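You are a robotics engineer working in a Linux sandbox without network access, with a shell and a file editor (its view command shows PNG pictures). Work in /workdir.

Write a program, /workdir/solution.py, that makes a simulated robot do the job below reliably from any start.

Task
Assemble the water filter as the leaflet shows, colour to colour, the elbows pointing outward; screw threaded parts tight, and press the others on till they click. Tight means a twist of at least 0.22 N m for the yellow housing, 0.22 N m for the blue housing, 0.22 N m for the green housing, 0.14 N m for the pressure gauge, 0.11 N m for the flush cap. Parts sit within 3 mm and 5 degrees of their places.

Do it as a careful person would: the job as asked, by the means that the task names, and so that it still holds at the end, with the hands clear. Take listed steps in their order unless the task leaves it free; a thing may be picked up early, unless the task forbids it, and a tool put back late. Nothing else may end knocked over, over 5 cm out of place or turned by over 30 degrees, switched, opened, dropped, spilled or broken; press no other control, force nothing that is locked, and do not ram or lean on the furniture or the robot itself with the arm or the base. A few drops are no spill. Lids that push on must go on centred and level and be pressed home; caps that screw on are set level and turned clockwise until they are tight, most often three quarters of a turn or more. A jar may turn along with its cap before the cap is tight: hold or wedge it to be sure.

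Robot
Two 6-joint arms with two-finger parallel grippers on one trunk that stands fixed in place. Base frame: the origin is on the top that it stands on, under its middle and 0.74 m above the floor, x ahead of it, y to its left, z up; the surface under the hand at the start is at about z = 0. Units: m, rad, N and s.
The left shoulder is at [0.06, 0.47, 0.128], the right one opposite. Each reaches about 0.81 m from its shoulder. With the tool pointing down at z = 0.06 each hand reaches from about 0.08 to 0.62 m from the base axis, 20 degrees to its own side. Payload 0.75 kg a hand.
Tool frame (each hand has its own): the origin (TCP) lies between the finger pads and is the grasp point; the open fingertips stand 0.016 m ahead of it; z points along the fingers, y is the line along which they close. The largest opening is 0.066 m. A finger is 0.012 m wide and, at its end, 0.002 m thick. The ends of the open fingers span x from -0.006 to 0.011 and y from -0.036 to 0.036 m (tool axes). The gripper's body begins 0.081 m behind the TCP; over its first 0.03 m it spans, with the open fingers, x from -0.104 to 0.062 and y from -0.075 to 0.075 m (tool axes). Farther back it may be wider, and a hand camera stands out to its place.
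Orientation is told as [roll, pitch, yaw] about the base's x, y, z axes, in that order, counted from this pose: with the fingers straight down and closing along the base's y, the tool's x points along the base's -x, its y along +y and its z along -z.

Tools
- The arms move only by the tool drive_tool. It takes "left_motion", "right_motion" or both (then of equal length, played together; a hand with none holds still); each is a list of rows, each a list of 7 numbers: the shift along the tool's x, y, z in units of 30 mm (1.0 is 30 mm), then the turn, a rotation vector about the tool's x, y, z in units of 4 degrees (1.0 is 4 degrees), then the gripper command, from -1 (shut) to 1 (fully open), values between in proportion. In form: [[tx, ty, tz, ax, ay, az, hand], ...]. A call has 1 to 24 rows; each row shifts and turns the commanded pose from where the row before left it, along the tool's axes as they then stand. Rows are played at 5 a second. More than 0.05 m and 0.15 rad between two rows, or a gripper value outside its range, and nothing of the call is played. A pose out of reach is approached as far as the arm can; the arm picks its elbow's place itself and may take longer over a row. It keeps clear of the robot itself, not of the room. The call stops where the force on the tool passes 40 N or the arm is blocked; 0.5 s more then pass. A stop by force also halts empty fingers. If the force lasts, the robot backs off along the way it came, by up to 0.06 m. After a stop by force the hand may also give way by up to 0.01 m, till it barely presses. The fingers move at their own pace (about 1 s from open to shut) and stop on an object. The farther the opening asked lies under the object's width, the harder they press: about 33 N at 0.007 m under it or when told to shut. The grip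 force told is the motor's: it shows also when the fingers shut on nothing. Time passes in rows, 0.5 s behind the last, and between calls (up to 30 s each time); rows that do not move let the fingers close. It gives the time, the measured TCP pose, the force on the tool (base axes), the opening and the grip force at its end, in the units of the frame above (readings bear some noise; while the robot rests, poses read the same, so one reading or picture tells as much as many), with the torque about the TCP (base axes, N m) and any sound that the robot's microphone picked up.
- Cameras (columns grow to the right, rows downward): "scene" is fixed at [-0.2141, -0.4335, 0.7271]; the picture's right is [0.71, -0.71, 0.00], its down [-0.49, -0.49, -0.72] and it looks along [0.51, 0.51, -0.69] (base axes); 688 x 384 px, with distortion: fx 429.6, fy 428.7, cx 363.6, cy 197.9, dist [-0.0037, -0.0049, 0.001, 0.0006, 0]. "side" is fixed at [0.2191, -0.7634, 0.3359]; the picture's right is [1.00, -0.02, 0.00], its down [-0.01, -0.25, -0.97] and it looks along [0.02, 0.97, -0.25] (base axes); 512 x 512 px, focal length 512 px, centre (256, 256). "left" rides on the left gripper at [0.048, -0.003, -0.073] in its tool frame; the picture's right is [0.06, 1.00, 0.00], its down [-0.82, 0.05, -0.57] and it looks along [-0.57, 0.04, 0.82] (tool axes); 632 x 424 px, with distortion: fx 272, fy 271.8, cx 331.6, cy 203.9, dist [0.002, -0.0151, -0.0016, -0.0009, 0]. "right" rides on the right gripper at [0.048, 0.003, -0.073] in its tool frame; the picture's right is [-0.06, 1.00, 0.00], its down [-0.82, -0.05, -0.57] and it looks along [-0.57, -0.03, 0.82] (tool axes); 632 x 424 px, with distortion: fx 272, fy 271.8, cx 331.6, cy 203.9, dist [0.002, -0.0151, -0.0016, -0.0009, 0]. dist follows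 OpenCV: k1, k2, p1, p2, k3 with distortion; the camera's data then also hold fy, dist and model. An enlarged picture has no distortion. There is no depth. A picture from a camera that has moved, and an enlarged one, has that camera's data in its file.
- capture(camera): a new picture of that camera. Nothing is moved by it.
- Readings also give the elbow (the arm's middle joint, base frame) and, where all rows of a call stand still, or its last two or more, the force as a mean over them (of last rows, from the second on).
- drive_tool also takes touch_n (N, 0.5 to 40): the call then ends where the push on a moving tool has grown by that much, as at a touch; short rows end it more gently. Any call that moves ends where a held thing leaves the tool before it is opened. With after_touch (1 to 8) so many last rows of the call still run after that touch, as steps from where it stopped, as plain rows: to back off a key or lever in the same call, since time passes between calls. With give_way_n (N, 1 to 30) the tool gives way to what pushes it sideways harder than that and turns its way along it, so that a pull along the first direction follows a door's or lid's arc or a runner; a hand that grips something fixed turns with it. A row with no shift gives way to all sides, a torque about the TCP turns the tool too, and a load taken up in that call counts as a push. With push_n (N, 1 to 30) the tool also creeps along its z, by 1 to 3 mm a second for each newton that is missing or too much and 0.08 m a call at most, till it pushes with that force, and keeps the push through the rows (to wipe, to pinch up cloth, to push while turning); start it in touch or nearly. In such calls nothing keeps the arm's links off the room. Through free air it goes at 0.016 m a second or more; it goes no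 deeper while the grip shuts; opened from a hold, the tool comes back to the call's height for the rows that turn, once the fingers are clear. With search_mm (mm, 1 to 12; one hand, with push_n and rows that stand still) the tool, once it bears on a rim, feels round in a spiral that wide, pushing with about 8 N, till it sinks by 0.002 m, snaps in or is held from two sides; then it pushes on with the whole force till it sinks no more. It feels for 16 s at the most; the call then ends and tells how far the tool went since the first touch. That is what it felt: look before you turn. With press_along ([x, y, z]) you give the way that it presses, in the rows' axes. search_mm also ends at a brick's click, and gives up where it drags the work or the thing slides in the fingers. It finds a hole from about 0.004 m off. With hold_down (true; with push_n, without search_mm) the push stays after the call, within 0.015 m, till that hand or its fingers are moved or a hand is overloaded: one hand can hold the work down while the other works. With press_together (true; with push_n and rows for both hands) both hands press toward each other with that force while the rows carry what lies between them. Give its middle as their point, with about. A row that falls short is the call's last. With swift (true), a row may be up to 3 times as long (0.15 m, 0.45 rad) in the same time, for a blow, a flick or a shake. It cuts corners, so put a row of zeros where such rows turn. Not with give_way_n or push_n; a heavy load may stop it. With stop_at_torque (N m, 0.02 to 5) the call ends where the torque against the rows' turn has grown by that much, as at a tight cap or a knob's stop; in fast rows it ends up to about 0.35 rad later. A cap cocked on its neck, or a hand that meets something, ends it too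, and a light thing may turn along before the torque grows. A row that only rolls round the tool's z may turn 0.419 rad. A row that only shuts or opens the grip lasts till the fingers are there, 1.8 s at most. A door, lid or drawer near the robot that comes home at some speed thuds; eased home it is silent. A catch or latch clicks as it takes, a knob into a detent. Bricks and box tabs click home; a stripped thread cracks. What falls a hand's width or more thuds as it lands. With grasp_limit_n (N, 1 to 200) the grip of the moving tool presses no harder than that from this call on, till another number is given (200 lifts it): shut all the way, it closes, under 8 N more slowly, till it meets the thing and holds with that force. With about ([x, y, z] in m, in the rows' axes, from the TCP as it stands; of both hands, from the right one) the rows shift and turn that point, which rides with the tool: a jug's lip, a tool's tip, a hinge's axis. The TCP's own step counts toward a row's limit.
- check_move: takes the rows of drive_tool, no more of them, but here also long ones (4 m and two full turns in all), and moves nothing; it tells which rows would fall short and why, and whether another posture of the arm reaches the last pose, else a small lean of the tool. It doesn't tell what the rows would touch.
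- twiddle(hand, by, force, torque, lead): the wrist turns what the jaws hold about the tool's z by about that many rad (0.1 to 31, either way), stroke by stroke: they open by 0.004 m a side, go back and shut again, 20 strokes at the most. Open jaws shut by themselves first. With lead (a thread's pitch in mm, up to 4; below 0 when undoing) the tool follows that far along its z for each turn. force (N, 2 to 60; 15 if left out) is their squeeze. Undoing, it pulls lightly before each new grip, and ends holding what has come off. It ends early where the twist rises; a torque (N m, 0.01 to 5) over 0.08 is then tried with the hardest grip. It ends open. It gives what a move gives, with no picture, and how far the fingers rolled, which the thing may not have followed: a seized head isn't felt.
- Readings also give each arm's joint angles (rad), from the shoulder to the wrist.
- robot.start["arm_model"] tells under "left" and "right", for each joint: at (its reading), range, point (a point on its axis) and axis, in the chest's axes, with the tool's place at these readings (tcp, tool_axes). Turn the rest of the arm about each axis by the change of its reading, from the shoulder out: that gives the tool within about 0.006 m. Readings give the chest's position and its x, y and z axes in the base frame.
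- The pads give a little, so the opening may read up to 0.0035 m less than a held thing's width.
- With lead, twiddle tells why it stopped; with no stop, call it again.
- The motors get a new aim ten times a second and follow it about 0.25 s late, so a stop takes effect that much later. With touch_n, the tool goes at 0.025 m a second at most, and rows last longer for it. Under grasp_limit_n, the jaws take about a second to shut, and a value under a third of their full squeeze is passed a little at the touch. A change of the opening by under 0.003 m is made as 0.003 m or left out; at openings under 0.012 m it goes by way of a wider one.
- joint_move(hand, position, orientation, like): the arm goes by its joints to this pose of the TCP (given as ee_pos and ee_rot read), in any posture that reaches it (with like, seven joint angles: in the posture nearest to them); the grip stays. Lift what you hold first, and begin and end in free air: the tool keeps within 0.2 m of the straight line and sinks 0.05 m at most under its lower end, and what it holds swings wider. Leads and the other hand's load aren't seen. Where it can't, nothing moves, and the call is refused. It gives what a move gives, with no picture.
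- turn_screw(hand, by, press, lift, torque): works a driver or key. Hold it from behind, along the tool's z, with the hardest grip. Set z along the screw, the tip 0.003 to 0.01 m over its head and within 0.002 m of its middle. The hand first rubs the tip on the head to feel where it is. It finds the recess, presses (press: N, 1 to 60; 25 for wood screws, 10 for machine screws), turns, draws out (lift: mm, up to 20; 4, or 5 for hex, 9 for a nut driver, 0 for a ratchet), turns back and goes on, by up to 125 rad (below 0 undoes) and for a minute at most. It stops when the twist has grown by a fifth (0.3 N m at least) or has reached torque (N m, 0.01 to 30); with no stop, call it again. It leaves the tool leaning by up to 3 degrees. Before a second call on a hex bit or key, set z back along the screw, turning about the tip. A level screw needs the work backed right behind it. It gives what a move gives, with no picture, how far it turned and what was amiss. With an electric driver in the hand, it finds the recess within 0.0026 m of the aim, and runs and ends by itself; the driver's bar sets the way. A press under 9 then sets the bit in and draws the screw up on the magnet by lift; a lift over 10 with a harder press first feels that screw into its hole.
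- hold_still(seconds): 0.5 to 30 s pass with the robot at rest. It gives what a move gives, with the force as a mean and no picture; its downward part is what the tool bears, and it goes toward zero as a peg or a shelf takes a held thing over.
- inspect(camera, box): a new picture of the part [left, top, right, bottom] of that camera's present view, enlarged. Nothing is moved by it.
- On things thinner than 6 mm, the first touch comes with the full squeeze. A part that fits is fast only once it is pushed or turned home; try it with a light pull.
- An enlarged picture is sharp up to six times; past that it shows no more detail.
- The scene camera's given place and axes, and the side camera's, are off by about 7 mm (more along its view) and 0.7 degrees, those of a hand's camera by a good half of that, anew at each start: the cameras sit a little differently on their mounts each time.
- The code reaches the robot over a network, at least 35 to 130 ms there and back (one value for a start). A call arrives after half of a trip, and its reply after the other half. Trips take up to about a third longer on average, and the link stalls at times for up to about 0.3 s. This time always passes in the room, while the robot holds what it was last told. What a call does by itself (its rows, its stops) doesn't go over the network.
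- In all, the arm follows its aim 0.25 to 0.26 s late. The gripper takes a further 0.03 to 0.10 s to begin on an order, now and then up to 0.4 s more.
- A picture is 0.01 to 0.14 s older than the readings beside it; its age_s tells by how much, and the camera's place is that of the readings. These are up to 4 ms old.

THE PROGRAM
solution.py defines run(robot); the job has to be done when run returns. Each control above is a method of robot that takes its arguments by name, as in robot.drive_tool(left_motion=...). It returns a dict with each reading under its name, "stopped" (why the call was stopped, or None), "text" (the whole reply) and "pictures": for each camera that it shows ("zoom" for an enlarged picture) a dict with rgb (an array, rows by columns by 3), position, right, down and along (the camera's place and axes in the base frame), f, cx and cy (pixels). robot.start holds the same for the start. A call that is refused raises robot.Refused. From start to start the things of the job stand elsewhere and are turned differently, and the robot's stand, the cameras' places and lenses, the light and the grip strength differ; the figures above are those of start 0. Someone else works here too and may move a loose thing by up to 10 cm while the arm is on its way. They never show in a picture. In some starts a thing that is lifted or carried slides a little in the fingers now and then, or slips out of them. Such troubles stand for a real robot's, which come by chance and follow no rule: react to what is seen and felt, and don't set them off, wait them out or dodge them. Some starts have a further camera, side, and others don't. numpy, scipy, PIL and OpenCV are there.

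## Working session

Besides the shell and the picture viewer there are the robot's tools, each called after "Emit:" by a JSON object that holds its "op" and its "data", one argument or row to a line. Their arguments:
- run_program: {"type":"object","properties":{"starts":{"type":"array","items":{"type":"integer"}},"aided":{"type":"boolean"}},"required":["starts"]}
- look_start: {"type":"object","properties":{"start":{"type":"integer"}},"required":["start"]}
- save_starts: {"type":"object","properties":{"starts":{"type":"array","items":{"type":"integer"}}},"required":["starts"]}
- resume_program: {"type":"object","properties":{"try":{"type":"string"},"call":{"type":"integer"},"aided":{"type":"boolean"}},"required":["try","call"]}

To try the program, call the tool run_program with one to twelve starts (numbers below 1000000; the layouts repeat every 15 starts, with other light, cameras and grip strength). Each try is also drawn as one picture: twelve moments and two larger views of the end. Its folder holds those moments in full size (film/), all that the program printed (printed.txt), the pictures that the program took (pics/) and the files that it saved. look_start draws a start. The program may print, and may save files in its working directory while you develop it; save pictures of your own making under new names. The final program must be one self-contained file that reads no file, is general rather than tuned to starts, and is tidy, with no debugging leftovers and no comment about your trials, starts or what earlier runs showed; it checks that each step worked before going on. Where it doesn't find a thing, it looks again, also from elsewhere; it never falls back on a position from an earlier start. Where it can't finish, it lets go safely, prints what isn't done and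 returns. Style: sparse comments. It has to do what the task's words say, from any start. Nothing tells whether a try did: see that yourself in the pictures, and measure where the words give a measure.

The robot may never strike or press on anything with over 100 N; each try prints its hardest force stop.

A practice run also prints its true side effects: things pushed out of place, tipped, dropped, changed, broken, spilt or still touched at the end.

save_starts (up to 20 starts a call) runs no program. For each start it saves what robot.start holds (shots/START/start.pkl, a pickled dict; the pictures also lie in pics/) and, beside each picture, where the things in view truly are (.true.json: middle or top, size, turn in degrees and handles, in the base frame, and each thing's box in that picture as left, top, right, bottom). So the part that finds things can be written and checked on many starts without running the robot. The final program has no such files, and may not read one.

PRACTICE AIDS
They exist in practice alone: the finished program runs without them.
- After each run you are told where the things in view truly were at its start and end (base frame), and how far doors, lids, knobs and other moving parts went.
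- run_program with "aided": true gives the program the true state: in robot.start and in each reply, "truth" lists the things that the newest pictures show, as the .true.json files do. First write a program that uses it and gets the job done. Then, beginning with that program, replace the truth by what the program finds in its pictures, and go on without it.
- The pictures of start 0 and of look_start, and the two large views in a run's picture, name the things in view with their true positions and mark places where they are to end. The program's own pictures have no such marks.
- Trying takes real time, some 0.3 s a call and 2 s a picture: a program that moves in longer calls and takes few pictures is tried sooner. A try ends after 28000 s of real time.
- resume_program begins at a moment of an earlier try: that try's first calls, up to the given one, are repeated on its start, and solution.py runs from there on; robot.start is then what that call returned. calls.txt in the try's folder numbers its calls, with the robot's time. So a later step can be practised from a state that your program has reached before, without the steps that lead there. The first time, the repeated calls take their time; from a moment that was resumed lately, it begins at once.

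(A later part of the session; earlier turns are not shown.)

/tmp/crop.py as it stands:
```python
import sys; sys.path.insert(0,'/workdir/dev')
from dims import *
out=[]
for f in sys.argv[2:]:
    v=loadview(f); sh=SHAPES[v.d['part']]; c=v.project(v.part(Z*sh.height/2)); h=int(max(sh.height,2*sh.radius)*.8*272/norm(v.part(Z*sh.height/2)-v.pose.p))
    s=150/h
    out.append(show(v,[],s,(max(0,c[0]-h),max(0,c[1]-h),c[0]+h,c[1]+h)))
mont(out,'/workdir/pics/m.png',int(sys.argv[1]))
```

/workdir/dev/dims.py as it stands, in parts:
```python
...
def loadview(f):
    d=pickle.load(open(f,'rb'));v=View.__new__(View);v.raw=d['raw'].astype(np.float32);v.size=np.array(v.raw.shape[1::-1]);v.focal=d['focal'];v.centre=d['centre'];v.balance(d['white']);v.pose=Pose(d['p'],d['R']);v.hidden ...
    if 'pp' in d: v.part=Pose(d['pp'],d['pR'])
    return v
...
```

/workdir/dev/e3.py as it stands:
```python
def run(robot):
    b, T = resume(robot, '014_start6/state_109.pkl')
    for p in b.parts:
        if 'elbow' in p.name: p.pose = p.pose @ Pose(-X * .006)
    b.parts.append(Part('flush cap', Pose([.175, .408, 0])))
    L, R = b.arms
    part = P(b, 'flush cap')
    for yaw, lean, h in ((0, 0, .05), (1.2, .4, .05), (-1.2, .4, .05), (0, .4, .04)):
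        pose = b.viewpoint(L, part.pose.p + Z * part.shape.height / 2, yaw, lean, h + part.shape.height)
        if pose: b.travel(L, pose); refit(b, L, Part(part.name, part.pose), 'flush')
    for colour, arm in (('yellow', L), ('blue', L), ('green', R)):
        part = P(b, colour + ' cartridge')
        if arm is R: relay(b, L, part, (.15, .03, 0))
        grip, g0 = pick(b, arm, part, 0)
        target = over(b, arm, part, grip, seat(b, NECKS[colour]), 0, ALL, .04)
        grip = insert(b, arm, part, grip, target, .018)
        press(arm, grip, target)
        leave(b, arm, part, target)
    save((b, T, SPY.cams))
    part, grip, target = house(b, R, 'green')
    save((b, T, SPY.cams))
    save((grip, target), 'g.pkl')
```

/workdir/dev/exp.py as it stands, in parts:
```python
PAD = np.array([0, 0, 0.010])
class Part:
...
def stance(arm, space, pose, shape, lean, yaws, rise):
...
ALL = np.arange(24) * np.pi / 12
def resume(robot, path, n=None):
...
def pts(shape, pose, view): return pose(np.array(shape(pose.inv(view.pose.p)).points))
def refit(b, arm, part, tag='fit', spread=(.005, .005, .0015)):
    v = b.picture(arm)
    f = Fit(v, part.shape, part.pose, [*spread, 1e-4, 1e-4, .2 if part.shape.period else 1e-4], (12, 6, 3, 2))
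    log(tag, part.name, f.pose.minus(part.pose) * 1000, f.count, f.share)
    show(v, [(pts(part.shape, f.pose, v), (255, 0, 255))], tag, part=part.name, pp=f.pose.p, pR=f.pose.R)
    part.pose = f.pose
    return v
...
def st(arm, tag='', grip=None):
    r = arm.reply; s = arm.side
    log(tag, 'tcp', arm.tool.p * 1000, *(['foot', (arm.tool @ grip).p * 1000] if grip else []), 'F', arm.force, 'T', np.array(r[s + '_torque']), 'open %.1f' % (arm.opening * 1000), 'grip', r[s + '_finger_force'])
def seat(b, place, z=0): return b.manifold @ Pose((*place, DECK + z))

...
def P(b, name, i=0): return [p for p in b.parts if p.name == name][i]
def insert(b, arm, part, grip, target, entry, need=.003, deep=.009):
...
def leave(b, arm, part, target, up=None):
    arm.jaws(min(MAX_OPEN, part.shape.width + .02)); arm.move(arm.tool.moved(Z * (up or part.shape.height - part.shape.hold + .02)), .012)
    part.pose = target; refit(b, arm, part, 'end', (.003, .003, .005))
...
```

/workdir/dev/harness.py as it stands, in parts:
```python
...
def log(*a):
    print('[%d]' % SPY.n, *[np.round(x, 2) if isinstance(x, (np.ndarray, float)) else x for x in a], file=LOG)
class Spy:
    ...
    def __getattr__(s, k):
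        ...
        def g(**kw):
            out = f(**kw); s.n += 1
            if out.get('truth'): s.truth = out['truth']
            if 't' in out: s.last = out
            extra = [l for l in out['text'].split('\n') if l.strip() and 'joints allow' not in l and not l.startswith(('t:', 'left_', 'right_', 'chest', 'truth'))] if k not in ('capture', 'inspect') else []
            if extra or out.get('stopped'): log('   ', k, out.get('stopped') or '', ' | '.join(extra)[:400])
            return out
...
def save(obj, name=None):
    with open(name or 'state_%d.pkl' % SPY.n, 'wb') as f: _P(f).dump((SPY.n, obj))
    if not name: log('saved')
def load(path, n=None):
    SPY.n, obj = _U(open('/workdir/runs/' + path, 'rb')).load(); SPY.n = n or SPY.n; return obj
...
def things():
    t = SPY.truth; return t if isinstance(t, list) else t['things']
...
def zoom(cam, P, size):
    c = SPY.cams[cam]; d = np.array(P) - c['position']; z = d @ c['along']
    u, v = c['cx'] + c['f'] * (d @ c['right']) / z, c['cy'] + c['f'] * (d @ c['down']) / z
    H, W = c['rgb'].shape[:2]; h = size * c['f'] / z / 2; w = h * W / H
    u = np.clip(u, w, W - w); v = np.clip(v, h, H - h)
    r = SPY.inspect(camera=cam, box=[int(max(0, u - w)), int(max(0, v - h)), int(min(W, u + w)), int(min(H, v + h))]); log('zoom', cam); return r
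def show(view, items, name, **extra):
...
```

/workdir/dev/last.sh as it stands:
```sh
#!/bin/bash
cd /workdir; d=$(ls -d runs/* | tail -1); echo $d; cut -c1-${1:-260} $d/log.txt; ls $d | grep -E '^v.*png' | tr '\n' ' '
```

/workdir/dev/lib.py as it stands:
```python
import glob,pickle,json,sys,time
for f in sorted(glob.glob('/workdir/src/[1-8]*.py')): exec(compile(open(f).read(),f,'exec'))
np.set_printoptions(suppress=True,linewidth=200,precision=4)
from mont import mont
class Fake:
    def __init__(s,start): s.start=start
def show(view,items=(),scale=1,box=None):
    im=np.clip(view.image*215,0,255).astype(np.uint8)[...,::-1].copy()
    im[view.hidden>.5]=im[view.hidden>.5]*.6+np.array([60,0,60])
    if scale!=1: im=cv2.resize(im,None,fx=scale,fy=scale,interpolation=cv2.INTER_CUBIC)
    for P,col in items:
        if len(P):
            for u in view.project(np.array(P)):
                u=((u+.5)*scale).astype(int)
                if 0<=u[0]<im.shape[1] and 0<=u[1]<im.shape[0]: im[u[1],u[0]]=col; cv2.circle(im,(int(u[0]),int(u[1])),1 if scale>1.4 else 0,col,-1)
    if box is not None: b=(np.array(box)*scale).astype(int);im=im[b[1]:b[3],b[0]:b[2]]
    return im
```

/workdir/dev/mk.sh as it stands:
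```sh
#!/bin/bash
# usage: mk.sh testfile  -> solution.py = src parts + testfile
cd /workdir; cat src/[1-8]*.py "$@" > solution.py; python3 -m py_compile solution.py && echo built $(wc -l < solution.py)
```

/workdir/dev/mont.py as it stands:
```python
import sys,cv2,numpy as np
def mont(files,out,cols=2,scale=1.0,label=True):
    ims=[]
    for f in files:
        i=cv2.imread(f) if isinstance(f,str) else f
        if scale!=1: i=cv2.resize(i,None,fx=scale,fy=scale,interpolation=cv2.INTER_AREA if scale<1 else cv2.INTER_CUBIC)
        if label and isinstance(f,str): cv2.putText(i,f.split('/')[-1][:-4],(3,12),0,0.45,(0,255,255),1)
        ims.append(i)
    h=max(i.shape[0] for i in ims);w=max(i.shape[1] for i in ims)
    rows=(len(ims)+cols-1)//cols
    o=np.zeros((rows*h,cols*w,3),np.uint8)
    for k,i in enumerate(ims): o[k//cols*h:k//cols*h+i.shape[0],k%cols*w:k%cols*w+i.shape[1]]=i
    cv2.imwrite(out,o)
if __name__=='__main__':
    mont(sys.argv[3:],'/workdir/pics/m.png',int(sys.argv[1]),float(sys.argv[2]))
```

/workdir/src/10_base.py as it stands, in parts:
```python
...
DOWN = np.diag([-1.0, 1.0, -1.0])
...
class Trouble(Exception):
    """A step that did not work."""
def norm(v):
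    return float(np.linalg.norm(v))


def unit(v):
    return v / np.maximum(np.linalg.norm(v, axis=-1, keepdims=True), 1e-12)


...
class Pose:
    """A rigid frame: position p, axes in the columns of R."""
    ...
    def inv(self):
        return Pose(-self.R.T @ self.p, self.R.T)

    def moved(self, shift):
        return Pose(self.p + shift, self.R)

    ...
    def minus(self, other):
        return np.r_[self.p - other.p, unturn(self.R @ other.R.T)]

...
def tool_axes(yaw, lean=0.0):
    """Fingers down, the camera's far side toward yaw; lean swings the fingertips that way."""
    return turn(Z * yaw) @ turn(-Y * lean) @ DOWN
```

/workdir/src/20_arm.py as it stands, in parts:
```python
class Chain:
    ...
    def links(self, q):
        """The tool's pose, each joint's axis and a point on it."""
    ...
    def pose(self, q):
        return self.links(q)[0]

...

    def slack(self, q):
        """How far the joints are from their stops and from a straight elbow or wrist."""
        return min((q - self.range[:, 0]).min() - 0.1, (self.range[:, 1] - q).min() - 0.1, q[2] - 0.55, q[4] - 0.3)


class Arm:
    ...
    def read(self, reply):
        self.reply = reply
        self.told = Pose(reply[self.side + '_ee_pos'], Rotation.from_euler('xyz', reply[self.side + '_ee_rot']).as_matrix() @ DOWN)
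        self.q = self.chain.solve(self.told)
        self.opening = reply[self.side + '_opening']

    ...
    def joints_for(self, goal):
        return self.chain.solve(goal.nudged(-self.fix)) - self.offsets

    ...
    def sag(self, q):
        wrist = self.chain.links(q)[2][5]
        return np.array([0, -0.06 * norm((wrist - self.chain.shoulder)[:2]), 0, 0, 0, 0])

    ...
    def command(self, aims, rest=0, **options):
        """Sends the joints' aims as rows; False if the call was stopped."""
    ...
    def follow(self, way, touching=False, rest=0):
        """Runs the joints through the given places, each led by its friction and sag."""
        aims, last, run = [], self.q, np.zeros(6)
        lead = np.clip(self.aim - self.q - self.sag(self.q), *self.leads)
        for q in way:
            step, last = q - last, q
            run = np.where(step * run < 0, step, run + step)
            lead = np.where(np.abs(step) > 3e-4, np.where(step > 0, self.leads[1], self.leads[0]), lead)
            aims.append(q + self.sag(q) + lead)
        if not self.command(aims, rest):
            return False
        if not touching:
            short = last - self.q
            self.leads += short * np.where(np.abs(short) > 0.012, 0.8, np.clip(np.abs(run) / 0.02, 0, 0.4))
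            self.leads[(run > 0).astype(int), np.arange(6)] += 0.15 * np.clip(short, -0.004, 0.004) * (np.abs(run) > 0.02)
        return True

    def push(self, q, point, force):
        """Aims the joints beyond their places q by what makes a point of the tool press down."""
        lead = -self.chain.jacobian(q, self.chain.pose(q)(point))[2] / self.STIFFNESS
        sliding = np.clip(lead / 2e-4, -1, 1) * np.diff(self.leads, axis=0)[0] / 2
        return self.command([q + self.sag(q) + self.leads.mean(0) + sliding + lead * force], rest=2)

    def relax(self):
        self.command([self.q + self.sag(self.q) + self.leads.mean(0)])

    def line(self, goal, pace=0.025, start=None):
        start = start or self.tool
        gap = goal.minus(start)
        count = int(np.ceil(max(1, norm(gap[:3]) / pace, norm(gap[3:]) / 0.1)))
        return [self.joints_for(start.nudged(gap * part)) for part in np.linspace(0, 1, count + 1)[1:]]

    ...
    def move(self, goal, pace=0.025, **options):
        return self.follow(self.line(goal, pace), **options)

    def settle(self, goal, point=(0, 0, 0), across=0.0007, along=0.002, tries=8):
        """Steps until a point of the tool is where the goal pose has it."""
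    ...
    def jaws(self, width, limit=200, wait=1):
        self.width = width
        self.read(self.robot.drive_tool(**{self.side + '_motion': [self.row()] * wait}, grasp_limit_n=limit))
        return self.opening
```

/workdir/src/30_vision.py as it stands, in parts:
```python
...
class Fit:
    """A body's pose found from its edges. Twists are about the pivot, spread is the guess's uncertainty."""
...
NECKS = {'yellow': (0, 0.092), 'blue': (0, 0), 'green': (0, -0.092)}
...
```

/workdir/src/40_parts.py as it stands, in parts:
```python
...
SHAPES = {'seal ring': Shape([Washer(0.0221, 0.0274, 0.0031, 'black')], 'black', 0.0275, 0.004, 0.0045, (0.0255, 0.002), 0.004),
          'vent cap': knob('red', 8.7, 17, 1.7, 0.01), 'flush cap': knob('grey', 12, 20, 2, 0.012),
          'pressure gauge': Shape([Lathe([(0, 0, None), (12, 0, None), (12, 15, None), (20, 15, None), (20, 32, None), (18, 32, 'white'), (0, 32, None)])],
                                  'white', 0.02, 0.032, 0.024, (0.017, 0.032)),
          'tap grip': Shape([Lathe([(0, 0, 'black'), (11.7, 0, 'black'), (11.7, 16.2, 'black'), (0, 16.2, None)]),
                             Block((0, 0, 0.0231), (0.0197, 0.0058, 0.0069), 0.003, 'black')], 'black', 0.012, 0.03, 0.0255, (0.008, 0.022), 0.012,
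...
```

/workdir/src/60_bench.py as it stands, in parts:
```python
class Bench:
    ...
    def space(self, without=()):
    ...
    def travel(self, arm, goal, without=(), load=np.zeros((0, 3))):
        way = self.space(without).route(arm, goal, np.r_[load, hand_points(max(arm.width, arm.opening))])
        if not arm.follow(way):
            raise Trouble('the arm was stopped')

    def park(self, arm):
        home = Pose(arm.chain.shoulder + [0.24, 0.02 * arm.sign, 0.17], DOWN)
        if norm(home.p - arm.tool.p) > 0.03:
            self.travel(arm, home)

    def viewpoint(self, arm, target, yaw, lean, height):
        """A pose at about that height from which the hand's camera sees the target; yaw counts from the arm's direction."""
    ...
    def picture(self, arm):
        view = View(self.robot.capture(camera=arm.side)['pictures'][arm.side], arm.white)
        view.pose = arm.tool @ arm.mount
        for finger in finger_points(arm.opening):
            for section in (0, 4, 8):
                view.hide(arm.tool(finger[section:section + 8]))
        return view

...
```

```bash
cd /workdir; sed -i "s/'chest', 'truth'))/'chest', 'truth', 'stops so far'))/" dev/harness.py; R=runs/020_start6; grep -v 'stops so far: 2, the hardest at 52 N$' $R/log.txt | sed -n '6,13p' | cut -c1-200;  grep -E '^\[(17[0-9]|18[0-9]|22[7-9]|230)\] (push|att)' $R/log.txt | cut -c1-200; python3 dev/mont.py 2 1 $R/v0121_fit.png $R/v0127_fit.png $R/v0173_hand.png $R/v0189_end.png
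```

```text
[121] fit yellow cartridge [-0.95  2.55  0.21 -0.   -0.   -0.  ] 123 0.45
[122]     drive_tool stopped in row 8 (left hand): the force on the tool passed its limit at 47 N (the readings are from after the stop); the commanded pose is now the measured one stops so far: 1, th
[123]     drive_tool stopped in row 2 (left hand): the force on the tool passed its limit at 52 N (the readings are from after the stop); the commanded pose is now the measured one stops so far: 2, th
[126]  tcp [403.35 363.16  53.85] F [ 8.  -2.2 -2.1] T [-0.02  0.21  0.03] open 56.0 grip 0.0
[127] fit yellow cartridge [ 1.91  0.69 -0.08  0.   -0.    0.  ] 5 0.02
[128] shut tcp [403.47 363.15  53.97] F [ 6.2  -1.41 -2.96] T [ 0.01 -0.16 -0.01] open 0.0 grip 25.9
[129] lifted tcp [403.85 364.06  94.61] F [ 1.5  0.  -5.1] T [-0.13 -0.11  0.03] open 0.0 grip 25.6
[130] hand yellow cartridge foot moved (tool) [-2.83  0.45 -0.78 -0.79 -8.57  0.  ] 9 0.09
[170] attempt 0 [ 0.65  1.57 21.23] [ 3.38 -1.34 17.23] [ 2.1 -2.9 18. ]
[178] attempt 1 [ 0.06  0.   20.75] [ 0.66 -0.31 11.97] [ 4.7 -8.9  2.8]
[179] push 4 tcp [311.98  43.83  93.95] foot [313.02  42.76  41.98] F [ 3.07 -6.35  6.44] T [-0.03 -0.06  0.02] open 29.8 grip 33.5
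[180] push 9 tcp [311.61  44.53  92.18] foot [312.59  43.85  40.2 ] F [ 0.56 -2.75 10.14] T [-0.39 -0.19  0.01] open 29.8 grip 32.6
[181] push 14 tcp [311.13  45.22  91.09] foot [312.05  44.82  39.11] F [ 0.88 -3.64 14.64] T [-0.26  0.04 -0.01] open 29.8 grip 32.6
[182] push 19 tcp [311.04  45.11  91.12] foot [312.13  44.74  39.14] F [ 3.64 -8.5  21.88] T [-0.09  0.12  0.07] open 29.8 grip 32.9
[183] push 24 tcp [311.04  45.11  91.02] foot [312.13  44.74  39.04] F [  4.91 -11.16  28.26] T [0.07 0.24 0.05] open 29.8 grip 33.6
[184] push 29 tcp [311.05  45.09  90.95] foot [312.31  44.83  38.97] F [ 2.71 -8.27 26.96] T [-0.26  0.13  0.03] open 29.8 grip 32.9
[185] push 33 tcp [310.97  45.16  90.8 ] foot [312.57  45.04  38.83] F [  4.31 -10.96  30.04] T [-0.22  0.15  0.04] open 29.8 grip 32.6
[227] attempt 0 [-0.14  0.15 20.88] [ 0.41  0.68 10.82] [0.9 1.  6.9]
[228] push 4 tcp [312.65 -50.65  90.3 ] foot [313.3  -49.02  40.05] F [ 1.41  1.14 12.31] T [-0.33  0.1   0.  ] open 29.8 grip 33.0
[229] push 9 tcp [312.77 -50.45  89.32] foot [313.35 -48.72  39.07] F [ 1.05  0.47 16.05] T [-0.26  0.04  0.  ] open 29.8 grip 32.7
[230] push 14 tcp [313.09 -50.64  85.43] foot [313.35 -49.02  35.17] F [ 3.39  3.26 16.52] T [-0.22 -0.17  0.01] open 29.8 grip 33.0
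```

View /workdir/pics/m.png

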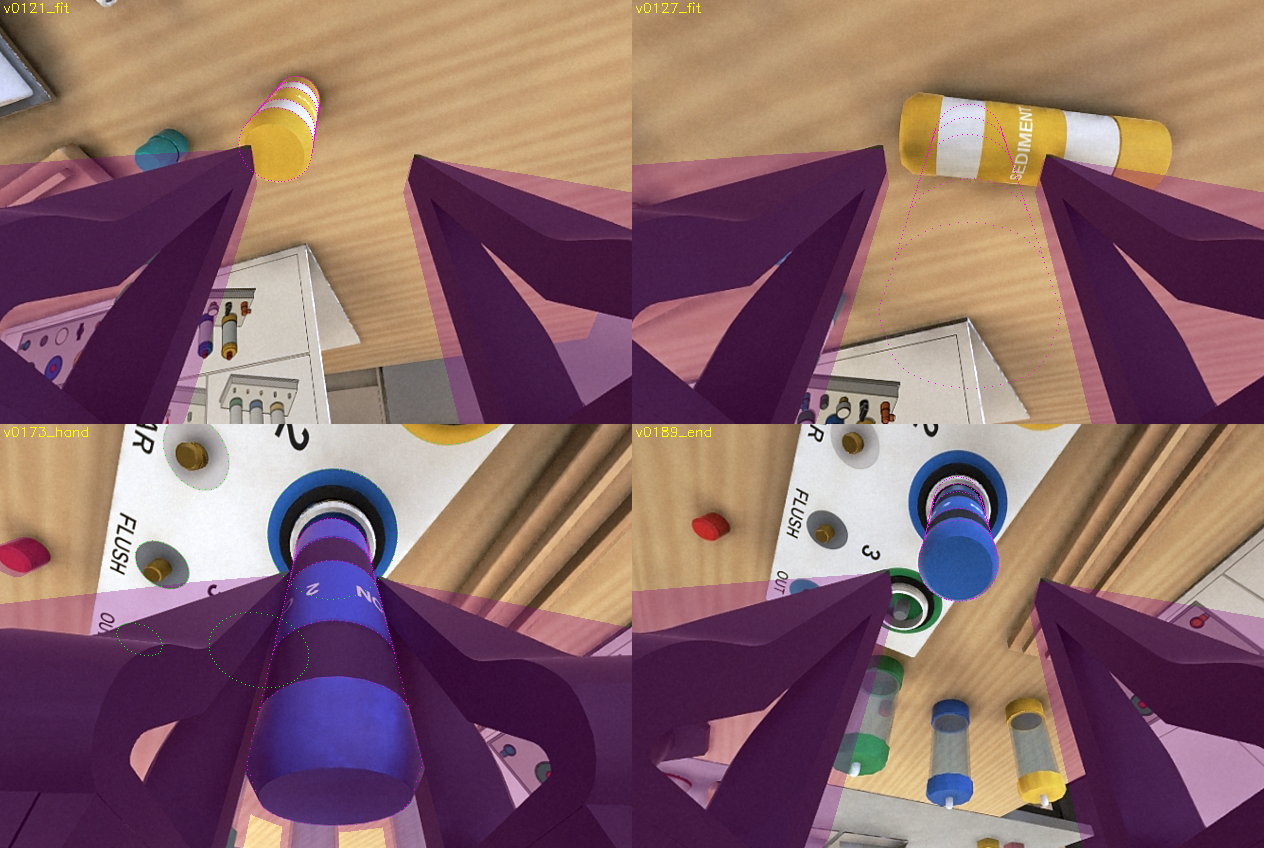

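```bash
cd /workdir; R=runs/020_start6; sed -n 108,124p $R/calls.txt | cut -c1-250; cd dev; python3 - <<'EOF'
from dims import *
import glob
for f in sorted(glob.glob('/workdir/runs/020_start6/v*flush.pkl')):
    v=loadview(f); print(v.pose.p, v.pose.R[:,2])
EOF
cd ..; python3 /tmp/crop.py 4 $R/v*flush.pkl; python3 - <<'EOF'
import pickle,numpy as np
s=pickle.load(open('/workdir/shots/6/start.pkl','rb'));print(np.array(s['arm_model']['left']['range']))
EOF
```

```text
108 128.8 s inspect
109 133.0 s drive_tool
110 135.2 s drive_tool
111 135.2 s capture
112 140.8 s drive_tool
113 141.6 s drive_tool
114 141.6 s capture
115 147.1 s drive_tool
116 151.9 s drive_tool
117 151.9 s capture
118 155.8 s drive_tool
119 155.9 s capture
120 160.3 s drive_tool
121 160.4 s capture
122 162.5 s drive_tool
123 163.6 s drive_tool
124 164.5 s drive_tool
[0.1172 0.4339 0.1991] [ 0.5221 -0.2405 -0.8182]
[0.0442 0.2872 0.2136] [ 0.6176  0.5798 -0.5315]
[0.1953 0.5861 0.2158] [-0.0773 -0.8437 -0.5312]
[0.0529 0.4977 0.2815] [ 0.6144 -0.3631 -0.7005]
[[-3.05433  3.05433]
 [-1.81514  1.22173]
 [ 0.       0.     ]
 [ 0.03491  3.10669]
 [-3.05433  3.05433]
 [-1.8326   2.19911]
 [-3.05433  3.05433]]
```

View /workdir/pics/m.png

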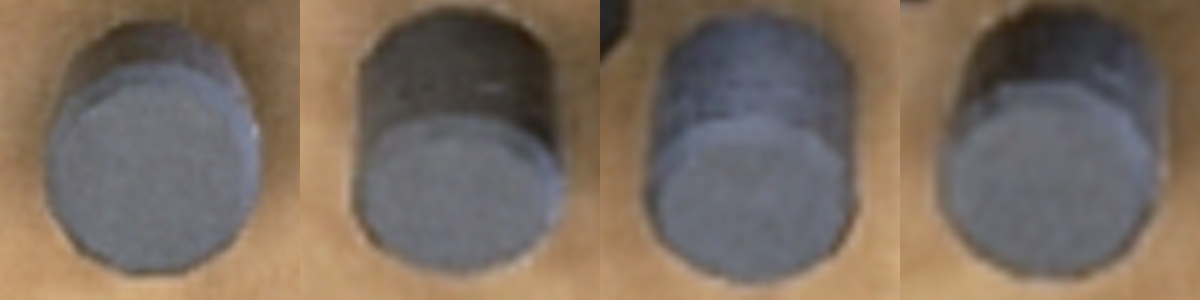

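```bash
cd /workdir; cat > dev/e5.py <<'EOF'
def run(robot):
    b, T = resume(robot, '014_start6/state_109.pkl')
    b.parts.append(Part('flush cap', Pose([.175, .408, 0])))
    L, R = b.arms
    part = P(b, 'flush cap')
    def rep(pose):
        log('err', pose.minus(L.tool) * 1000, 'q', L.q, 'read', np.array(L.reply['left_joint angles']), 'leads', L.leads.mean(0) * 1000)
        log([l for l in L.reply['text'].split('\n') if l.strip() and not l.startswith(('t:', 'left_', 'right_', 'chest', 'truth'))])
    for yaw, lean, h in ((0, 0, .05), (1.2, .4, .05), (-1.2, .4, .05), (0, .4, .04)):
        pose = b.viewpoint(L, part.pose.p + Z * part.shape.height / 2, yaw, lean, h + part.shape.height)
        if pose: b.travel(L, pose); rep(pose)
    pose = Pose([.403, .361, .16], tool_axes(-.3)); b.travel(L, pose); rep(pose)
    aim = L.chain.pose(L.aim)
    q = np.insert(L.aim, 2, 0)
    L.read(SPY.joint_move(hand='left', position=list(aim.p), orientation=list(Rotation.from_matrix(aim.R @ DOWN).as_euler('xyz')), like=list(q))); rep(pose); log(L.reply['t'], (L.aim - L.q - L.sag(L.q)) * 1000)
    L.command([], rest=2); rep(pose); log(L.reply['t'], (L.aim - L.q - L.sag(L.q)) * 1000)
EOF
dev/mk.sh dev/harness.py dev/exp.py dev/e5.py
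```

```text
built 1028
```

Emit:
{"op": "resume_program", "data": {
  "try": "014_start6",
  "call": 109
}}

```text
start 6: the program ran to its end; ended at 161 s after 9 calls; force stops 0; side effects: none; picture: runs/021_start6/film.png
truly, at the start (base frame, m): seal ring middle [0.422, 0.154, 0.029], turned -77.0 degrees; seal ring middle [0.442, 0.068, 0.029], turned -77.0 degrees; seal ring middle [0.461, -0.018, 0.029], turned -77.0 degrees; yellow cartridge middle [0.403, 0.361, 0.05], turned -109.0 degrees; yellow housing middle [0.545, -0.158, 0.063], turned -74.0 degrees; vent cap middle [0.154, -0.083, 0.009], turned -65.0 degrees; blue cartridge middle [0.264, 0.342, 0.05], turned -124.0 degrees; blue housing middle [0.454, -0.214, 0.063], turned -113.0 degrees; vent cap middle [0.368, -0.246, 0.009], turned -98.0 degrees; green cartridge middle [0.484, 0.233, 0.05], turned -83.0 degrees; green housing middle [0.337, -0.183, 0.063], turned -62.0 degrees; vent cap middle [0.24, -0.167, 0.009], turned -70.0 degrees; orange elbow middle [0.307, 0.28, 0.019], turned -157.0 degrees; teal elbow middle [0.413, 0.257, 0.019], turned 25.0 degrees; tap grip middle [0.16, 0.16, 0.015], turned 11.0 degrees; pressure gauge middle [0.131, 0.238, 0.016], turned -120.0 degrees
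truly, at the end (base frame, m): seal ring middle [0.312, 0.132, 0.038], turned -146.0 degrees; seal ring middle [0.312, 0.04, 0.038], turned -152.0 degrees; seal ring middle [0.312, -0.052, 0.038], turned -20.0 degrees; yellow cartridge middle [0.403, 0.361, 0.05], turned -109.0 degrees; yellow housing middle [0.545, -0.158, 0.063], turned -74.0 degrees; vent cap middle [0.154, -0.083, 0.009], turned -65.0 degrees; blue cartridge middle [0.264, 0.342, 0.05], turned -124.0 degrees; blue housing middle [0.454, -0.214, 0.063], turned -113.0 degrees; vent cap middle [0.368, -0.246, 0.009], turned -98.0 degrees; green cartridge middle [0.484, 0.233, 0.05], turned -83.0 degrees; green housing middle [0.337, -0.183, 0.063], turned -62.0 degrees; vent cap middle [0.24, -0.167, 0.009], turned -70.0 degrees; orange elbow middle [0.307, 0.28, 0.019], turned -157.0 degrees; teal elbow middle [0.413, 0.257, 0.019], turned 25.0 degrees; tap grip middle [0.16, 0.16, 0.015], turned 11.0 degrees; pressure gauge middle [0.131, 0.238, 0.016], turned -120.0 degrees
```

```bash
cd /workdir; dev/last.sh 420
```

```text
runs/021_start6
[110] err [ 0.82  0.09 -0.31  4.78 -1.06 -8.2 ] q [ 0.48 -0.84  2.56  0.05  1.41  0.04] read [ 0.48 -0.84  0.    2.56  0.05  1.41  0.04] leads [ 1.99  2.12 -0.34 -0.98 -1.21 -1.57]
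[110] ["left joints allow a turn about the tool's z of: [2.967, -2.967]"]
[112] err [-2.15 -0.47  1.24 -8.8  -8.75 -0.93] q [ 1.68 -0.55  2.34 -0.22  1.65  2.46] read [ 1.68 -0.55  0.    2.34 -0.22  1.66  2.46] leads [19.17  0.45 -1.16 -2.62  0.43 16.11]
[112] ["left joints allow a turn about the tool's z of: [5.411, -0.524]"]
[114] err [ -2.8    2.35  -0.36  -3.9  -17.55  -1.09] q [-0.73 -0.55  2.33  0.3   1.67 -2.38] read [-0.73 -0.55  0.    2.33  0.3   1.67 -2.38] leads [ -7.94  -1.91  -0.8   -1.08   0.73 -14.64]
[114] ["left joints allow a turn about the tool's z of: [0.524, -5.411]"]
[115] err [-1.31  2.16  0.82 -9.27 -0.36  9.12] q [-1.07 -1.1   2.34  0.25  2.   -1.42] read [-1.07 -1.1   0.    2.34  0.25  2.   -1.42] leads [-68.21   2.37  -2.28  -2.12  12.33 -67.29]
[115] ["left joints allow a turn about the tool's z of: [1.571, -4.363]"]
[116] err [ -4.06 -23.67   0.72  -8.23 -21.95  -3.56] q [ 0.23  0.03  1.77  0.04  1.35 -0.02] read [ 0.23  0.03  0.    1.77  0.04  1.35 -0.02] leads [-15.72  -1.04   0.82  -0.93  -6.2  -18.08]
[116] ["left joints allow a turn about the tool's z of: [2.967, -2.967]"]
[117] err [ -5.66 -23.94   0.71  -8.39 -14.7   -3.28] q [ 0.23  0.03  1.77  0.04  1.35 -0.02] read [ 0.23  0.03  0.    1.77  0.04  1.35 -0.02] leads [-15.72  -1.04   0.82  -0.93  -6.2  -18.08]
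[117] []
[117] 160.4 [ 1.46  6.61 -1.7  -1.35 -7.67 -2.12]
[118] err [ -5.66 -23.94   0.71  -8.39 -14.7   -3.28] q [ 0.23  0.03  1.77  0.04  1.35 -0.02] read [ 0.23  0.03  0.    1.77  0.04  1.35 -0.02] leads [-15.72  -1.04   0.82  -0.93  -6.2  -18.08]
[118] ["left joints allow a turn about the tool's z of: [2.967, -2.967]"]
[118] 161.5 [ 1.46  6.61 -1.7  -1.35 -7.67 -2.12]
```

```bash
cd /workdir; python3 - <<'EOF'
s=open('src/20_arm.py').read()
s=s.replace("""        if not touching:
            short""","""        if not touching and self.chain.stretch(last) > 0.15:
            short""")
s=s.replace("""    def slack(self, q):
        \"\"\"How far the joints are from their stops and from a straight elbow or wrist.\"\"\"
        return min((q - self.range[:, 0]).min() - 0.1, (self.range[:, 1] - q).min() - 0.1, q[2] - 0.55, q[4] - 0.3)""","""    def stretch(self, q):
        return self.upper * np.sin(q[1] + self.bend) + self.fore * np.sin(q[1] + q[2])

    def slack(self, q):
        \"\"\"How far the joints are from their stops and from singular postures.\"\"\"
        return min((q - self.range[:, 0]).min() - 0.1, (self.range[:, 1] - q).min() - 0.1, q[2] - 0.55, q[4] - 0.3, 4 * (self.stretch(q) - 0.08))""")
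s=s.replace("""        wrist = self.chain.links(q)[2][5]
        return np.array([0, -0.06 * norm((wrist - self.chain.shoulder)[:2]), 0, 0, 0, 0])""","""        return np.array([0, -0.06 * self.chain.stretch(q), 0, 0, 0, 0])""")
open('src/20_arm.py','w').write(s)
s=open('src/60_bench.py').read()
s=s.replace("""        if not arm.follow(way):
            raise Trouble('the arm was stopped')
""","""        for _ in range(4):
            if not arm.follow(way):
                raise Trouble('the arm was stopped')
            if norm(goal.p - arm.tool.p) < 0.004:
                return
            way = arm.line(goal)
""")
open('src/60_bench.py','w').write(s)
EOF
cat > dev/e5.py <<'EOF'
def run(robot):
    b, T = resume(robot, '020_start6/state_234.pkl')
    L, R = b.arms
    b.park(R)
    arm = L; part = P(b, 'blue cartridge'); target = seat(b, NECKS['blue']); part.pose = target.moved(Z * .004)
    c, tool, gap = stance(arm, b.space([part]), part.pose, part.shape, 0, ALL, 0.05)
    grip = tool.inv @ part.pose
    arm.width = .056
    b.travel(arm, tool.moved(Z * .09))
    def tilt(tag):
        v = b.picture(arm)
        f = Fit(v, part.shape, part.pose, [.001, .001, .002, .06, .06, 1e-4], (12, 6, 3, 2))
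        log(tag, f.pose.minus(target) * 1000, f.count, f.share); show(v, [(pts(part.shape, f.pose, v), (255, 0, 255))], tag)
    tilt('hover')
    arm.move(tool, .008); arm.settle(tool, PAD, along=.0015, tries=4); st(arm); tilt('down')
    arm.jaws(0); tilt('shut')
    grip = arm.tool.inv @ part.pose
    goal = arm.tool; radial = unit((goal.p - arm.chain.shoulder) * [1, 1, 0])
    for off, f in ((-4, 2), (-6, 6), (-6, 12), (-6, 18), (-6, 24), (-4, 24), (-2, 24), (0, 24), (2, 24), (4, 24), (6, 24), (8, 24), (10, 24)):
        arm.push(arm.joints_for(goal.moved(radial * off / 1000)), grip.p, f)
        log(off, f, 'pad', (arm.tool(PAD) - goal(PAD)) * 1000, 'rot', arm.tool.minus(goal)[3:] * 1000, arm.force)
        if 'heard' in arm.reply['text']: break
        if f == 24: tilt('t')
    arm.relax(); tilt('end')
    leave(b, arm, part, target); b.park(arm)
    save((b, T, SPY.cams))
EOF
dev/mk.sh dev/harness.py dev/exp.py dev/e5.py
```

```text
built 1044
```

Emit:
{"op": "resume_program", "data": {
  "try": "020_start6",
  "call": 234
}}

```text
start 6: the program ran to its end; ended at 338 s after 35 calls; force stops 2, the hardest at 52 N; side effects: none; picture: runs/022_start6/film.png
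truly, at the start (base frame, m): seal ring middle [0.422, 0.154, 0.029], turned -77.0 degrees; seal ring middle [0.442, 0.068, 0.029], turned -77.0 degrees; seal ring middle [0.461, -0.018, 0.029], turned -77.0 degrees; yellow cartridge middle [0.403, 0.361, 0.05], turned -109.0 degrees; yellow housing middle [0.545, -0.158, 0.063], turned -74.0 degrees; vent cap middle [0.154, -0.083, 0.009], turned -65.0 degrees; blue cartridge middle [0.264, 0.342, 0.05], turned -124.0 degrees; blue housing middle [0.454, -0.214, 0.063], turned -113.0 degrees; vent cap middle [0.368, -0.246, 0.009], turned -98.0 degrees; green cartridge middle [0.484, 0.233, 0.05], turned -83.0 degrees; green housing middle [0.337, -0.183, 0.063], turned -62.0 degrees; vent cap middle [0.24, -0.167, 0.009], turned -70.0 degrees; orange elbow middle [0.307, 0.28, 0.019], turned -157.0 degrees; teal elbow middle [0.413, 0.257, 0.019], turned 25.0 degrees; tap grip middle [0.16, 0.16, 0.015], turned 11.0 degrees; pressure gauge middle [0.131, 0.238, 0.016], turned -120.0 degrees
truly, at the end (base frame, m): seal ring middle [0.312, 0.132, 0.038], turned -146.0 degrees; seal ring middle [0.312, 0.04, 0.038], turned -152.0 degrees; seal ring middle [0.312, -0.052, 0.038], turned -20.0 degrees; yellow cartridge middle [0.409, 0.386, 0.016], turned -23.0 degrees; yellow housing middle [0.545, -0.158, 0.063], turned -74.0 degrees; vent cap middle [0.154, -0.083, 0.009], turned -65.0 degrees; blue cartridge middle [0.311, 0.041, 0.087], turned -152.0 degrees; blue housing middle [0.454, -0.214, 0.063], turned -113.0 degrees; vent cap middle [0.368, -0.246, 0.009], turned -98.0 degrees; green cartridge middle [0.312, -0.052, 0.086], turned -135.0 degrees; green housing middle [0.337, -0.183, 0.063], turned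 -62.0 degrees; vent cap middle [0.24, -0.167, 0.009], turned -70.0 degrees; orange elbow middle [0.307, 0.28, 0.019], turned -157.0 degrees; teal elbow middle [0.413, 0.257, 0.019], turned 25.0 degrees; tap grip middle [0.16, 0.16, 0.015], turned 11.0 degrees; pressure gauge middle [0.131, 0.238, 0.016], turned -120.0 degrees
```

```bash
cd /workdir; dev/last.sh 200
```

```text
runs/022_start6
[242] hover [ -1.69   0.08   3.56 -35.64 -17.71  -0.  ] 131 0.47
[245]  tcp [312.83  42.52  91.69] F [-5.1  7.5 -0.7] T [-0.09 -0.11 -0.02] open 56.0 grip 0.1
[246] down [  0.9   -0.79   3.9  -47.3  -36.32   0.  ] 161 0.58
[248] shut [  0.7   -0.32   3.17 -40.05 -35.47  -0.01] 88 0.58
[249] -4 2 pad [-0.17  0.22 -0.01] rot [-5.91 -3.68 -1.42] [  6.53 -13.01   9.35]
[250] -6 6 pad [-0.24  0.35 -0.1 ] rot [-11.31  -8.25  -1.81] [  8.86 -16.34  11.78]
[251] -6 12 pad [-0.07  0.49  0.03] rot [-14.27 -14.82  -3.02] [  8.72 -17.95  13.98]
[252] -6 18 pad [-0.07  0.49 -0.07] rot [-14.27 -14.82  -3.03] [  9.41 -18.31  19.76]
[253] -6 24 pad [ 0.01  0.59 -0.22] rot [-11.36 -21.16  -8.91] [  7.57 -15.58  24.71]
[254] t [  1.16  -0.33   3.15 -51.31 -43.76  -0.01] 104 0.68
[255] -4 24 pad [ 0.01  0.59 -0.22] rot [-11.36 -21.16  -8.91] [ 3.8  -9.76 22.68]
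[256] t [  1.09  -0.24   3.13 -49.59 -42.22  -0.01] 90 0.59
[257] -2 24 pad [-0.02  0.67 -0.32] rot [ -4.55 -16.9   -9.53] [-0.78 -1.99 23.13]
[258] t [  1.06  -0.16   3.08 -49.49 -41.3   -0.01] 98 0.64
[259] 0 24 pad [-0.04  0.76 -0.41] rot [  2.26 -12.66 -10.16] [-2.59  1.43 24.32]
[260] t [  0.95  -0.18   3.05 -51.45 -39.82  -0.  ] 100 0.67
[261]     drive_tool  heard: snap
[261] 2 24 pad [ 0.4   0.17 -3.81] rot [12.41 -6.29 -8.85] [-3.42  2.53 23.38]
[263] end [  0.74  -0.08   2.71 -48.16 -37.4    0.02] 72 0.49
[266] end blue cartridge [-2.18  1.36 -0.78 -0.    0.   -0.  ] 108 0.38
[269] saved
v0242_hover.png v0246_down.png v0248_shut.png v0254_t.png v0256_t.png v0258_t.png v0260_t.png v0263_end.png v0266_end.png 
```

```bash
cd /workdir; cat > dev/e5.py <<'EOF'
def run(robot):
    b, T = resume(robot, '020_start6/state_251.pkl')
    grip, target = load('020_start6/g.pkl')
    L, arm = b.arms; part = P(b, 'green housing')
    zoom('side', target.p + Z * .02, .1)
    arm.relax(); st(arm, 'relaxed', grip)
    arm.jaws(.066); st(arm, 'open', grip)
    zoom('side', target.p + Z * .02, .1)
    part.pose = target.moved(Z * .011); refit(b, arm, part, 'set', (.003, .003, .003))
    tool = part.pose @ grip.inv
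    arm.settle(tool, PAD, tries=4); st(arm, 'centred', grip)
    for i in range(5):
        r = SPY.twiddle(hand='right', by=4.0, force=25, torque=.3, lead=3); arm.read(r); st(arm, 'tw', grip); log(r['t'], arm.q)
        log([ (t['centre'], t['yaw'], t['tilt']) for t in things() if t['name'] == 'green housing'] if SPY.truth else '')
        zoom('side', target.p + Z * .02, .1)
        log([ (t['centre'], t['yaw'], t['tilt']) for t in things() if t['name'] == 'green housing'] if SPY.truth else '')
        if 'twist' in r['text'] or 'tight' in r['text']: break
    log(r['text'])
EOF
dev/mk.sh dev/harness.py dev/exp.py dev/e5.py
```

```text
built 1036
```

Emit:
{"op": "resume_program", "data": {
  "try": "020_start6",
  "call": 251,
  "aided": true
}}

```text
start 6: the program ran to its end; ended at 497 s after 19 calls; force stops 0; side effects: prefilter housing2 is still touched; picture: runs/023_start6/film.png
truly, at the start (base frame, m): seal ring middle [0.422, 0.154, 0.029], turned -77.0 degrees; seal ring middle [0.442, 0.068, 0.029], turned -77.0 degrees; seal ring middle [0.461, -0.018, 0.029], turned -77.0 degrees; yellow cartridge middle [0.403, 0.361, 0.05], turned -109.0 degrees; yellow housing middle [0.545, -0.158, 0.063], turned -74.0 degrees; vent cap middle [0.154, -0.083, 0.009], turned -65.0 degrees; blue cartridge middle [0.264, 0.342, 0.05], turned -124.0 degrees; blue housing middle [0.454, -0.214, 0.063], turned -113.0 degrees; vent cap middle [0.368, -0.246, 0.009], turned -98.0 degrees; green cartridge middle [0.484, 0.233, 0.05], turned -83.0 degrees; green housing middle [0.337, -0.183, 0.063], turned -62.0 degrees; vent cap middle [0.24, -0.167, 0.009], turned -70.0 degrees; orange elbow middle [0.307, 0.28, 0.019], turned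 -157.0 degrees; teal elbow middle [0.413, 0.257, 0.019], turned 25.0 degrees; tap grip middle [0.16, 0.16, 0.015], turned 11.0 degrees; pressure gauge middle [0.131, 0.238, 0.016], turned -120.0 degrees
truly, at the end (base frame, m): seal ring middle [0.312, 0.132, 0.038], turned -146.0 degrees; seal ring middle [0.312, 0.04, 0.038], turned -152.0 degrees; seal ring middle [0.312, -0.052, 0.038], turned -20.0 degrees; yellow cartridge middle [0.409, 0.386, 0.016], turned -23.0 degrees; yellow housing middle [0.545, -0.158, 0.063], turned -74.0 degrees; vent cap middle [0.154, -0.083, 0.009], turned -65.0 degrees; blue cartridge middle [0.311, 0.042, 0.09], turned -152.0 degrees; blue housing middle [0.454, -0.214, 0.063], turned -113.0 degrees; vent cap middle [0.368, -0.246, 0.009], turned -98.0 degrees; green cartridge middle [0.312, -0.052, 0.086], turned -135.0 degrees; green housing middle [0.312, -0.052, 0.103], turned 148.0 degrees; vent cap middle [0.24, -0.167, 0.009], turned -70.0 degrees; orange elbow middle [0.307, 0.28, 0.019], turned -157.0 degrees; teal elbow middle [0.413, 0.257, 0.019], turned 25.0 degrees; tap grip middle [0.16, 0.16, 0.015], turned 11.0 degrees; pressure gauge middle [0.131, 0.238, 0.016], turned -120.0 degrees
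```

```bash
cd /workdir; dev/last.sh 420; python3 dev/mont.py 4 .6 $(ls runs/023*/pics/*zoom.png)
```

```text
runs/023_start6
[252] zoom side
[253] relaxed tcp [311.73 -49.04 161.52] foot [312.54 -46.75  46.92] F [-3.7 -3.6 -3.5] T [ 0.23 -0.06  0.05] open 52.2 grip 32.7
[254] open tcp [311.53 -48.04 161.65] foot [312.2  -45.29  47.05] F [ 1.24  2.7  -0.12] T [-0.25  0.06 -0.02] open 65.9 grip 0.1
[255] zoom side
[256] set green housing [-6.76  1.49 -0.35 -0.   -0.   -0.  ] 69 0.39
[260] centred tcp [306.57 -47.25 162.29] foot [306.77 -45.85  47.68] F [-4.4 -8.7 -3.3] T [ 0.25 -0.06  0.03] open 65.9 grip 0.0
[261]     twiddle the force on the tool changed by as much as was asked; the commanded pose is now the measured one stopped: the force on the tool changed by as much as was asked; the commanded pose is now the measured one | fingers rolled: 3.386 | strokes: 3
[261] tw tcp [313.83 -50.56 183.3 ] foot [309.89 -47.14  68.79] F [-3.2 -4.  -3.2] T [ 0.19 -0.17  0.  ] open 65.9 grip 0.0
[261] 364.9 [ 1.02  0.47  1.06 -0.01  1.62  2.95]
[261] [([0.312, -0.052, 0.109], 123.0, 0)]
[262] zoom side
[262] [([0.312, -0.052, 0.109], 123.0, 0)]
[263]     twiddle  fingers rolled: 3.997 | strokes: 3
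[263] tw tcp [313.83 -50.16 177.29] foot [311.81 -49.68  62.69] F [-4.34 -7.35 -3.7 ] T [ 0.15 -0.18  0.  ] open 34.2 grip 0.0
[263] 404.7 [ 1.02  0.47  1.08 -0.01  1.6   1.15]
[263] [([0.312, -0.052, 0.107], -65.0, 0)]
[264] zoom side
[264] [([0.312, -0.052, 0.107], -65.0, 0)]
[265]     twiddle  fingers rolled: 3.997 | strokes: 4
[265] tw tcp [313.02 -49.46 175.88] foot [309.07 -48.74  61.32] F [ 0.97  1.55 -0.23] T [-0.19  0.04 -0.01] open 14.1 grip 0.0
[265] 430.1 [ 1.03  0.47  1.07 -0.01  1.6   1.9 ]
[265] [([0.312, -0.052, 0.105], 72.0, 0)]
[266] zoom side
[266] [([0.312, -0.052, 0.105], 72.0, 0)]
[267]     twiddle  fingers rolled: 3.997 | strokes: 5
[267] tw tcp [312.23 -48.85 172.42] foot [308.62 -48.43  57.85] F [-0.74 -1.34 -1.  ] T [-0.15 -0.01  0.01] open 13.8 grip 0.2
[267] 469.3 [ 1.03  0.47  1.09 -0.    1.59  1.4 ]
[267] [([0.312, -0.052, 0.104], -139.0, 0)]
[268] zoom side
[268] [([0.312, -0.052, 0.104], -139.0, 0)]
[269]     twiddle the grip shut on nothing fingers rolled: 1.414 | strokes: 2 | stopped: the grip shut on nothing
[269] tw tcp [316.45 -42.98 173.94] foot [313.7  -37.9   59.46] F [0.51 1.21 0.21] T [-0.11  0.01 -0.05] open 0.0 grip 25.5
[269] 496.6 [ 1.03  0.48  1.06 -0.01  1.58  3.01]
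[269] [([0.312, -0.052, 0.103], 148.0, 0)]
[270] zoom side
[270] [([0.312, -0.052, 0.103], 148.0, 0)]
[270] t: 496.6
left_ee_pos: [0.2971, 0.4792, 0.2954]
left_ee_rot: [-0.049, -0.018, 0.033]
left_ft_force: [0.7, -0.2, 0.7]
left_mean force: [0.55, -0.07, 0.7]
left_torque: [0.05, 0.01, 0.03]
left_opening: 0.0518
left_finger_force: 0.0
left_joint angles: [-0.08, -0.387, 0.0, 1.735, 0.051, 1.78, -0.038]
left_elbow: [0.002, 0.4648, 0.428]
right_ee_pos: [0.3177, -0.0473, 0.1734]
right_ee_rot: [0.011, 0.012, -1.979]
right_ft_force: [0.1, 0.7, -0.2]
right_mean force: [0.51, 1.21, 0.21]
right_torque: [-0.11, 0.01, -0.05]
right_opening: 0.0
right_finger_force: 25.5
right_joint angles: [1.028, 0.485, 0.0, 1.061, -0.009, 1.581, 3.005]
right_elbow: [0.16, -0.3049, 0.3661]
chest position: [-0.0, -0.0, 0.128]
chest axes: [[1.0, 0.0, 0.0], [0.0, 1.0, 0.0], [0.0, 0.0, 1.0]]
stops so far: 2, the hardest at 52 N
fingers rolled: 1.414
strokes: 2
stopped: the grip shut on nothing
v0256_set.png 
```

View /workdir/pics/m.png

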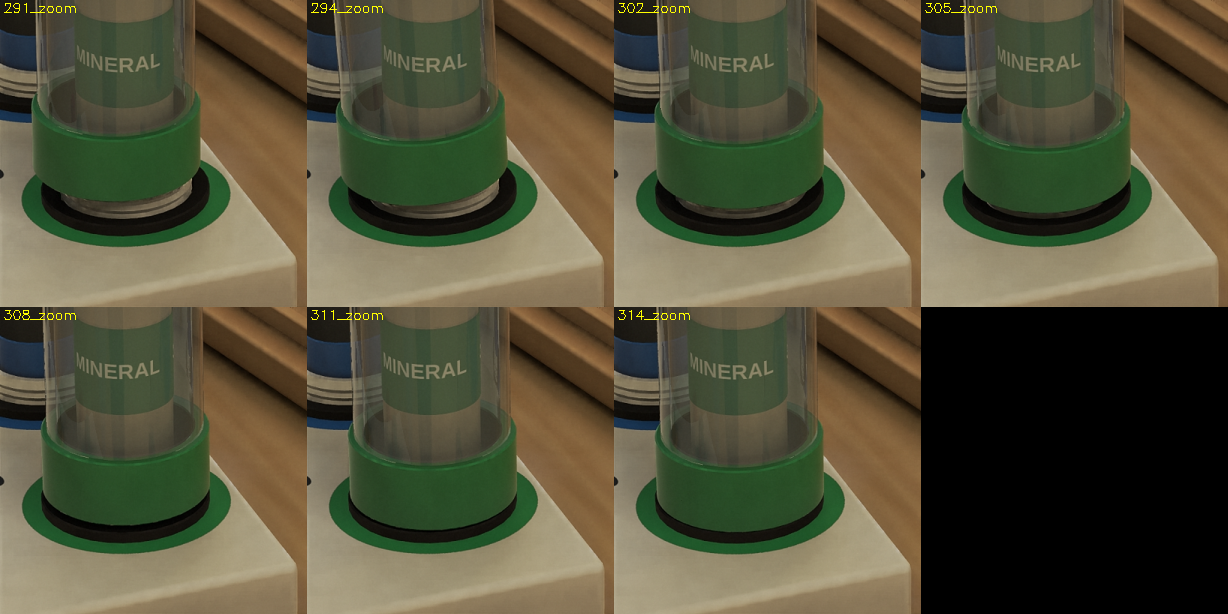

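```bash
cd /workdir/dev; python3 - <<'EOF'
from dims import *
out=[]
for f in ('020_start6/v0241_hand','020_start6/v0246_hand','020_start6/v0251_hand','023_start6/v0256_set'):
    v=loadview('/workdir/runs/'+f+'.pkl');v.hidden*=0;sh=SHAPES['green housing']
    out.append(show(v,[(v.part(np.array(sh(v.part.inv(v.pose.p)).points)),(255,0,255))],2.5,(230,20,430,260)))
mont(out,'/workdir/pics/m.png',4,.75)
EOF
```

```text
(no output)
```

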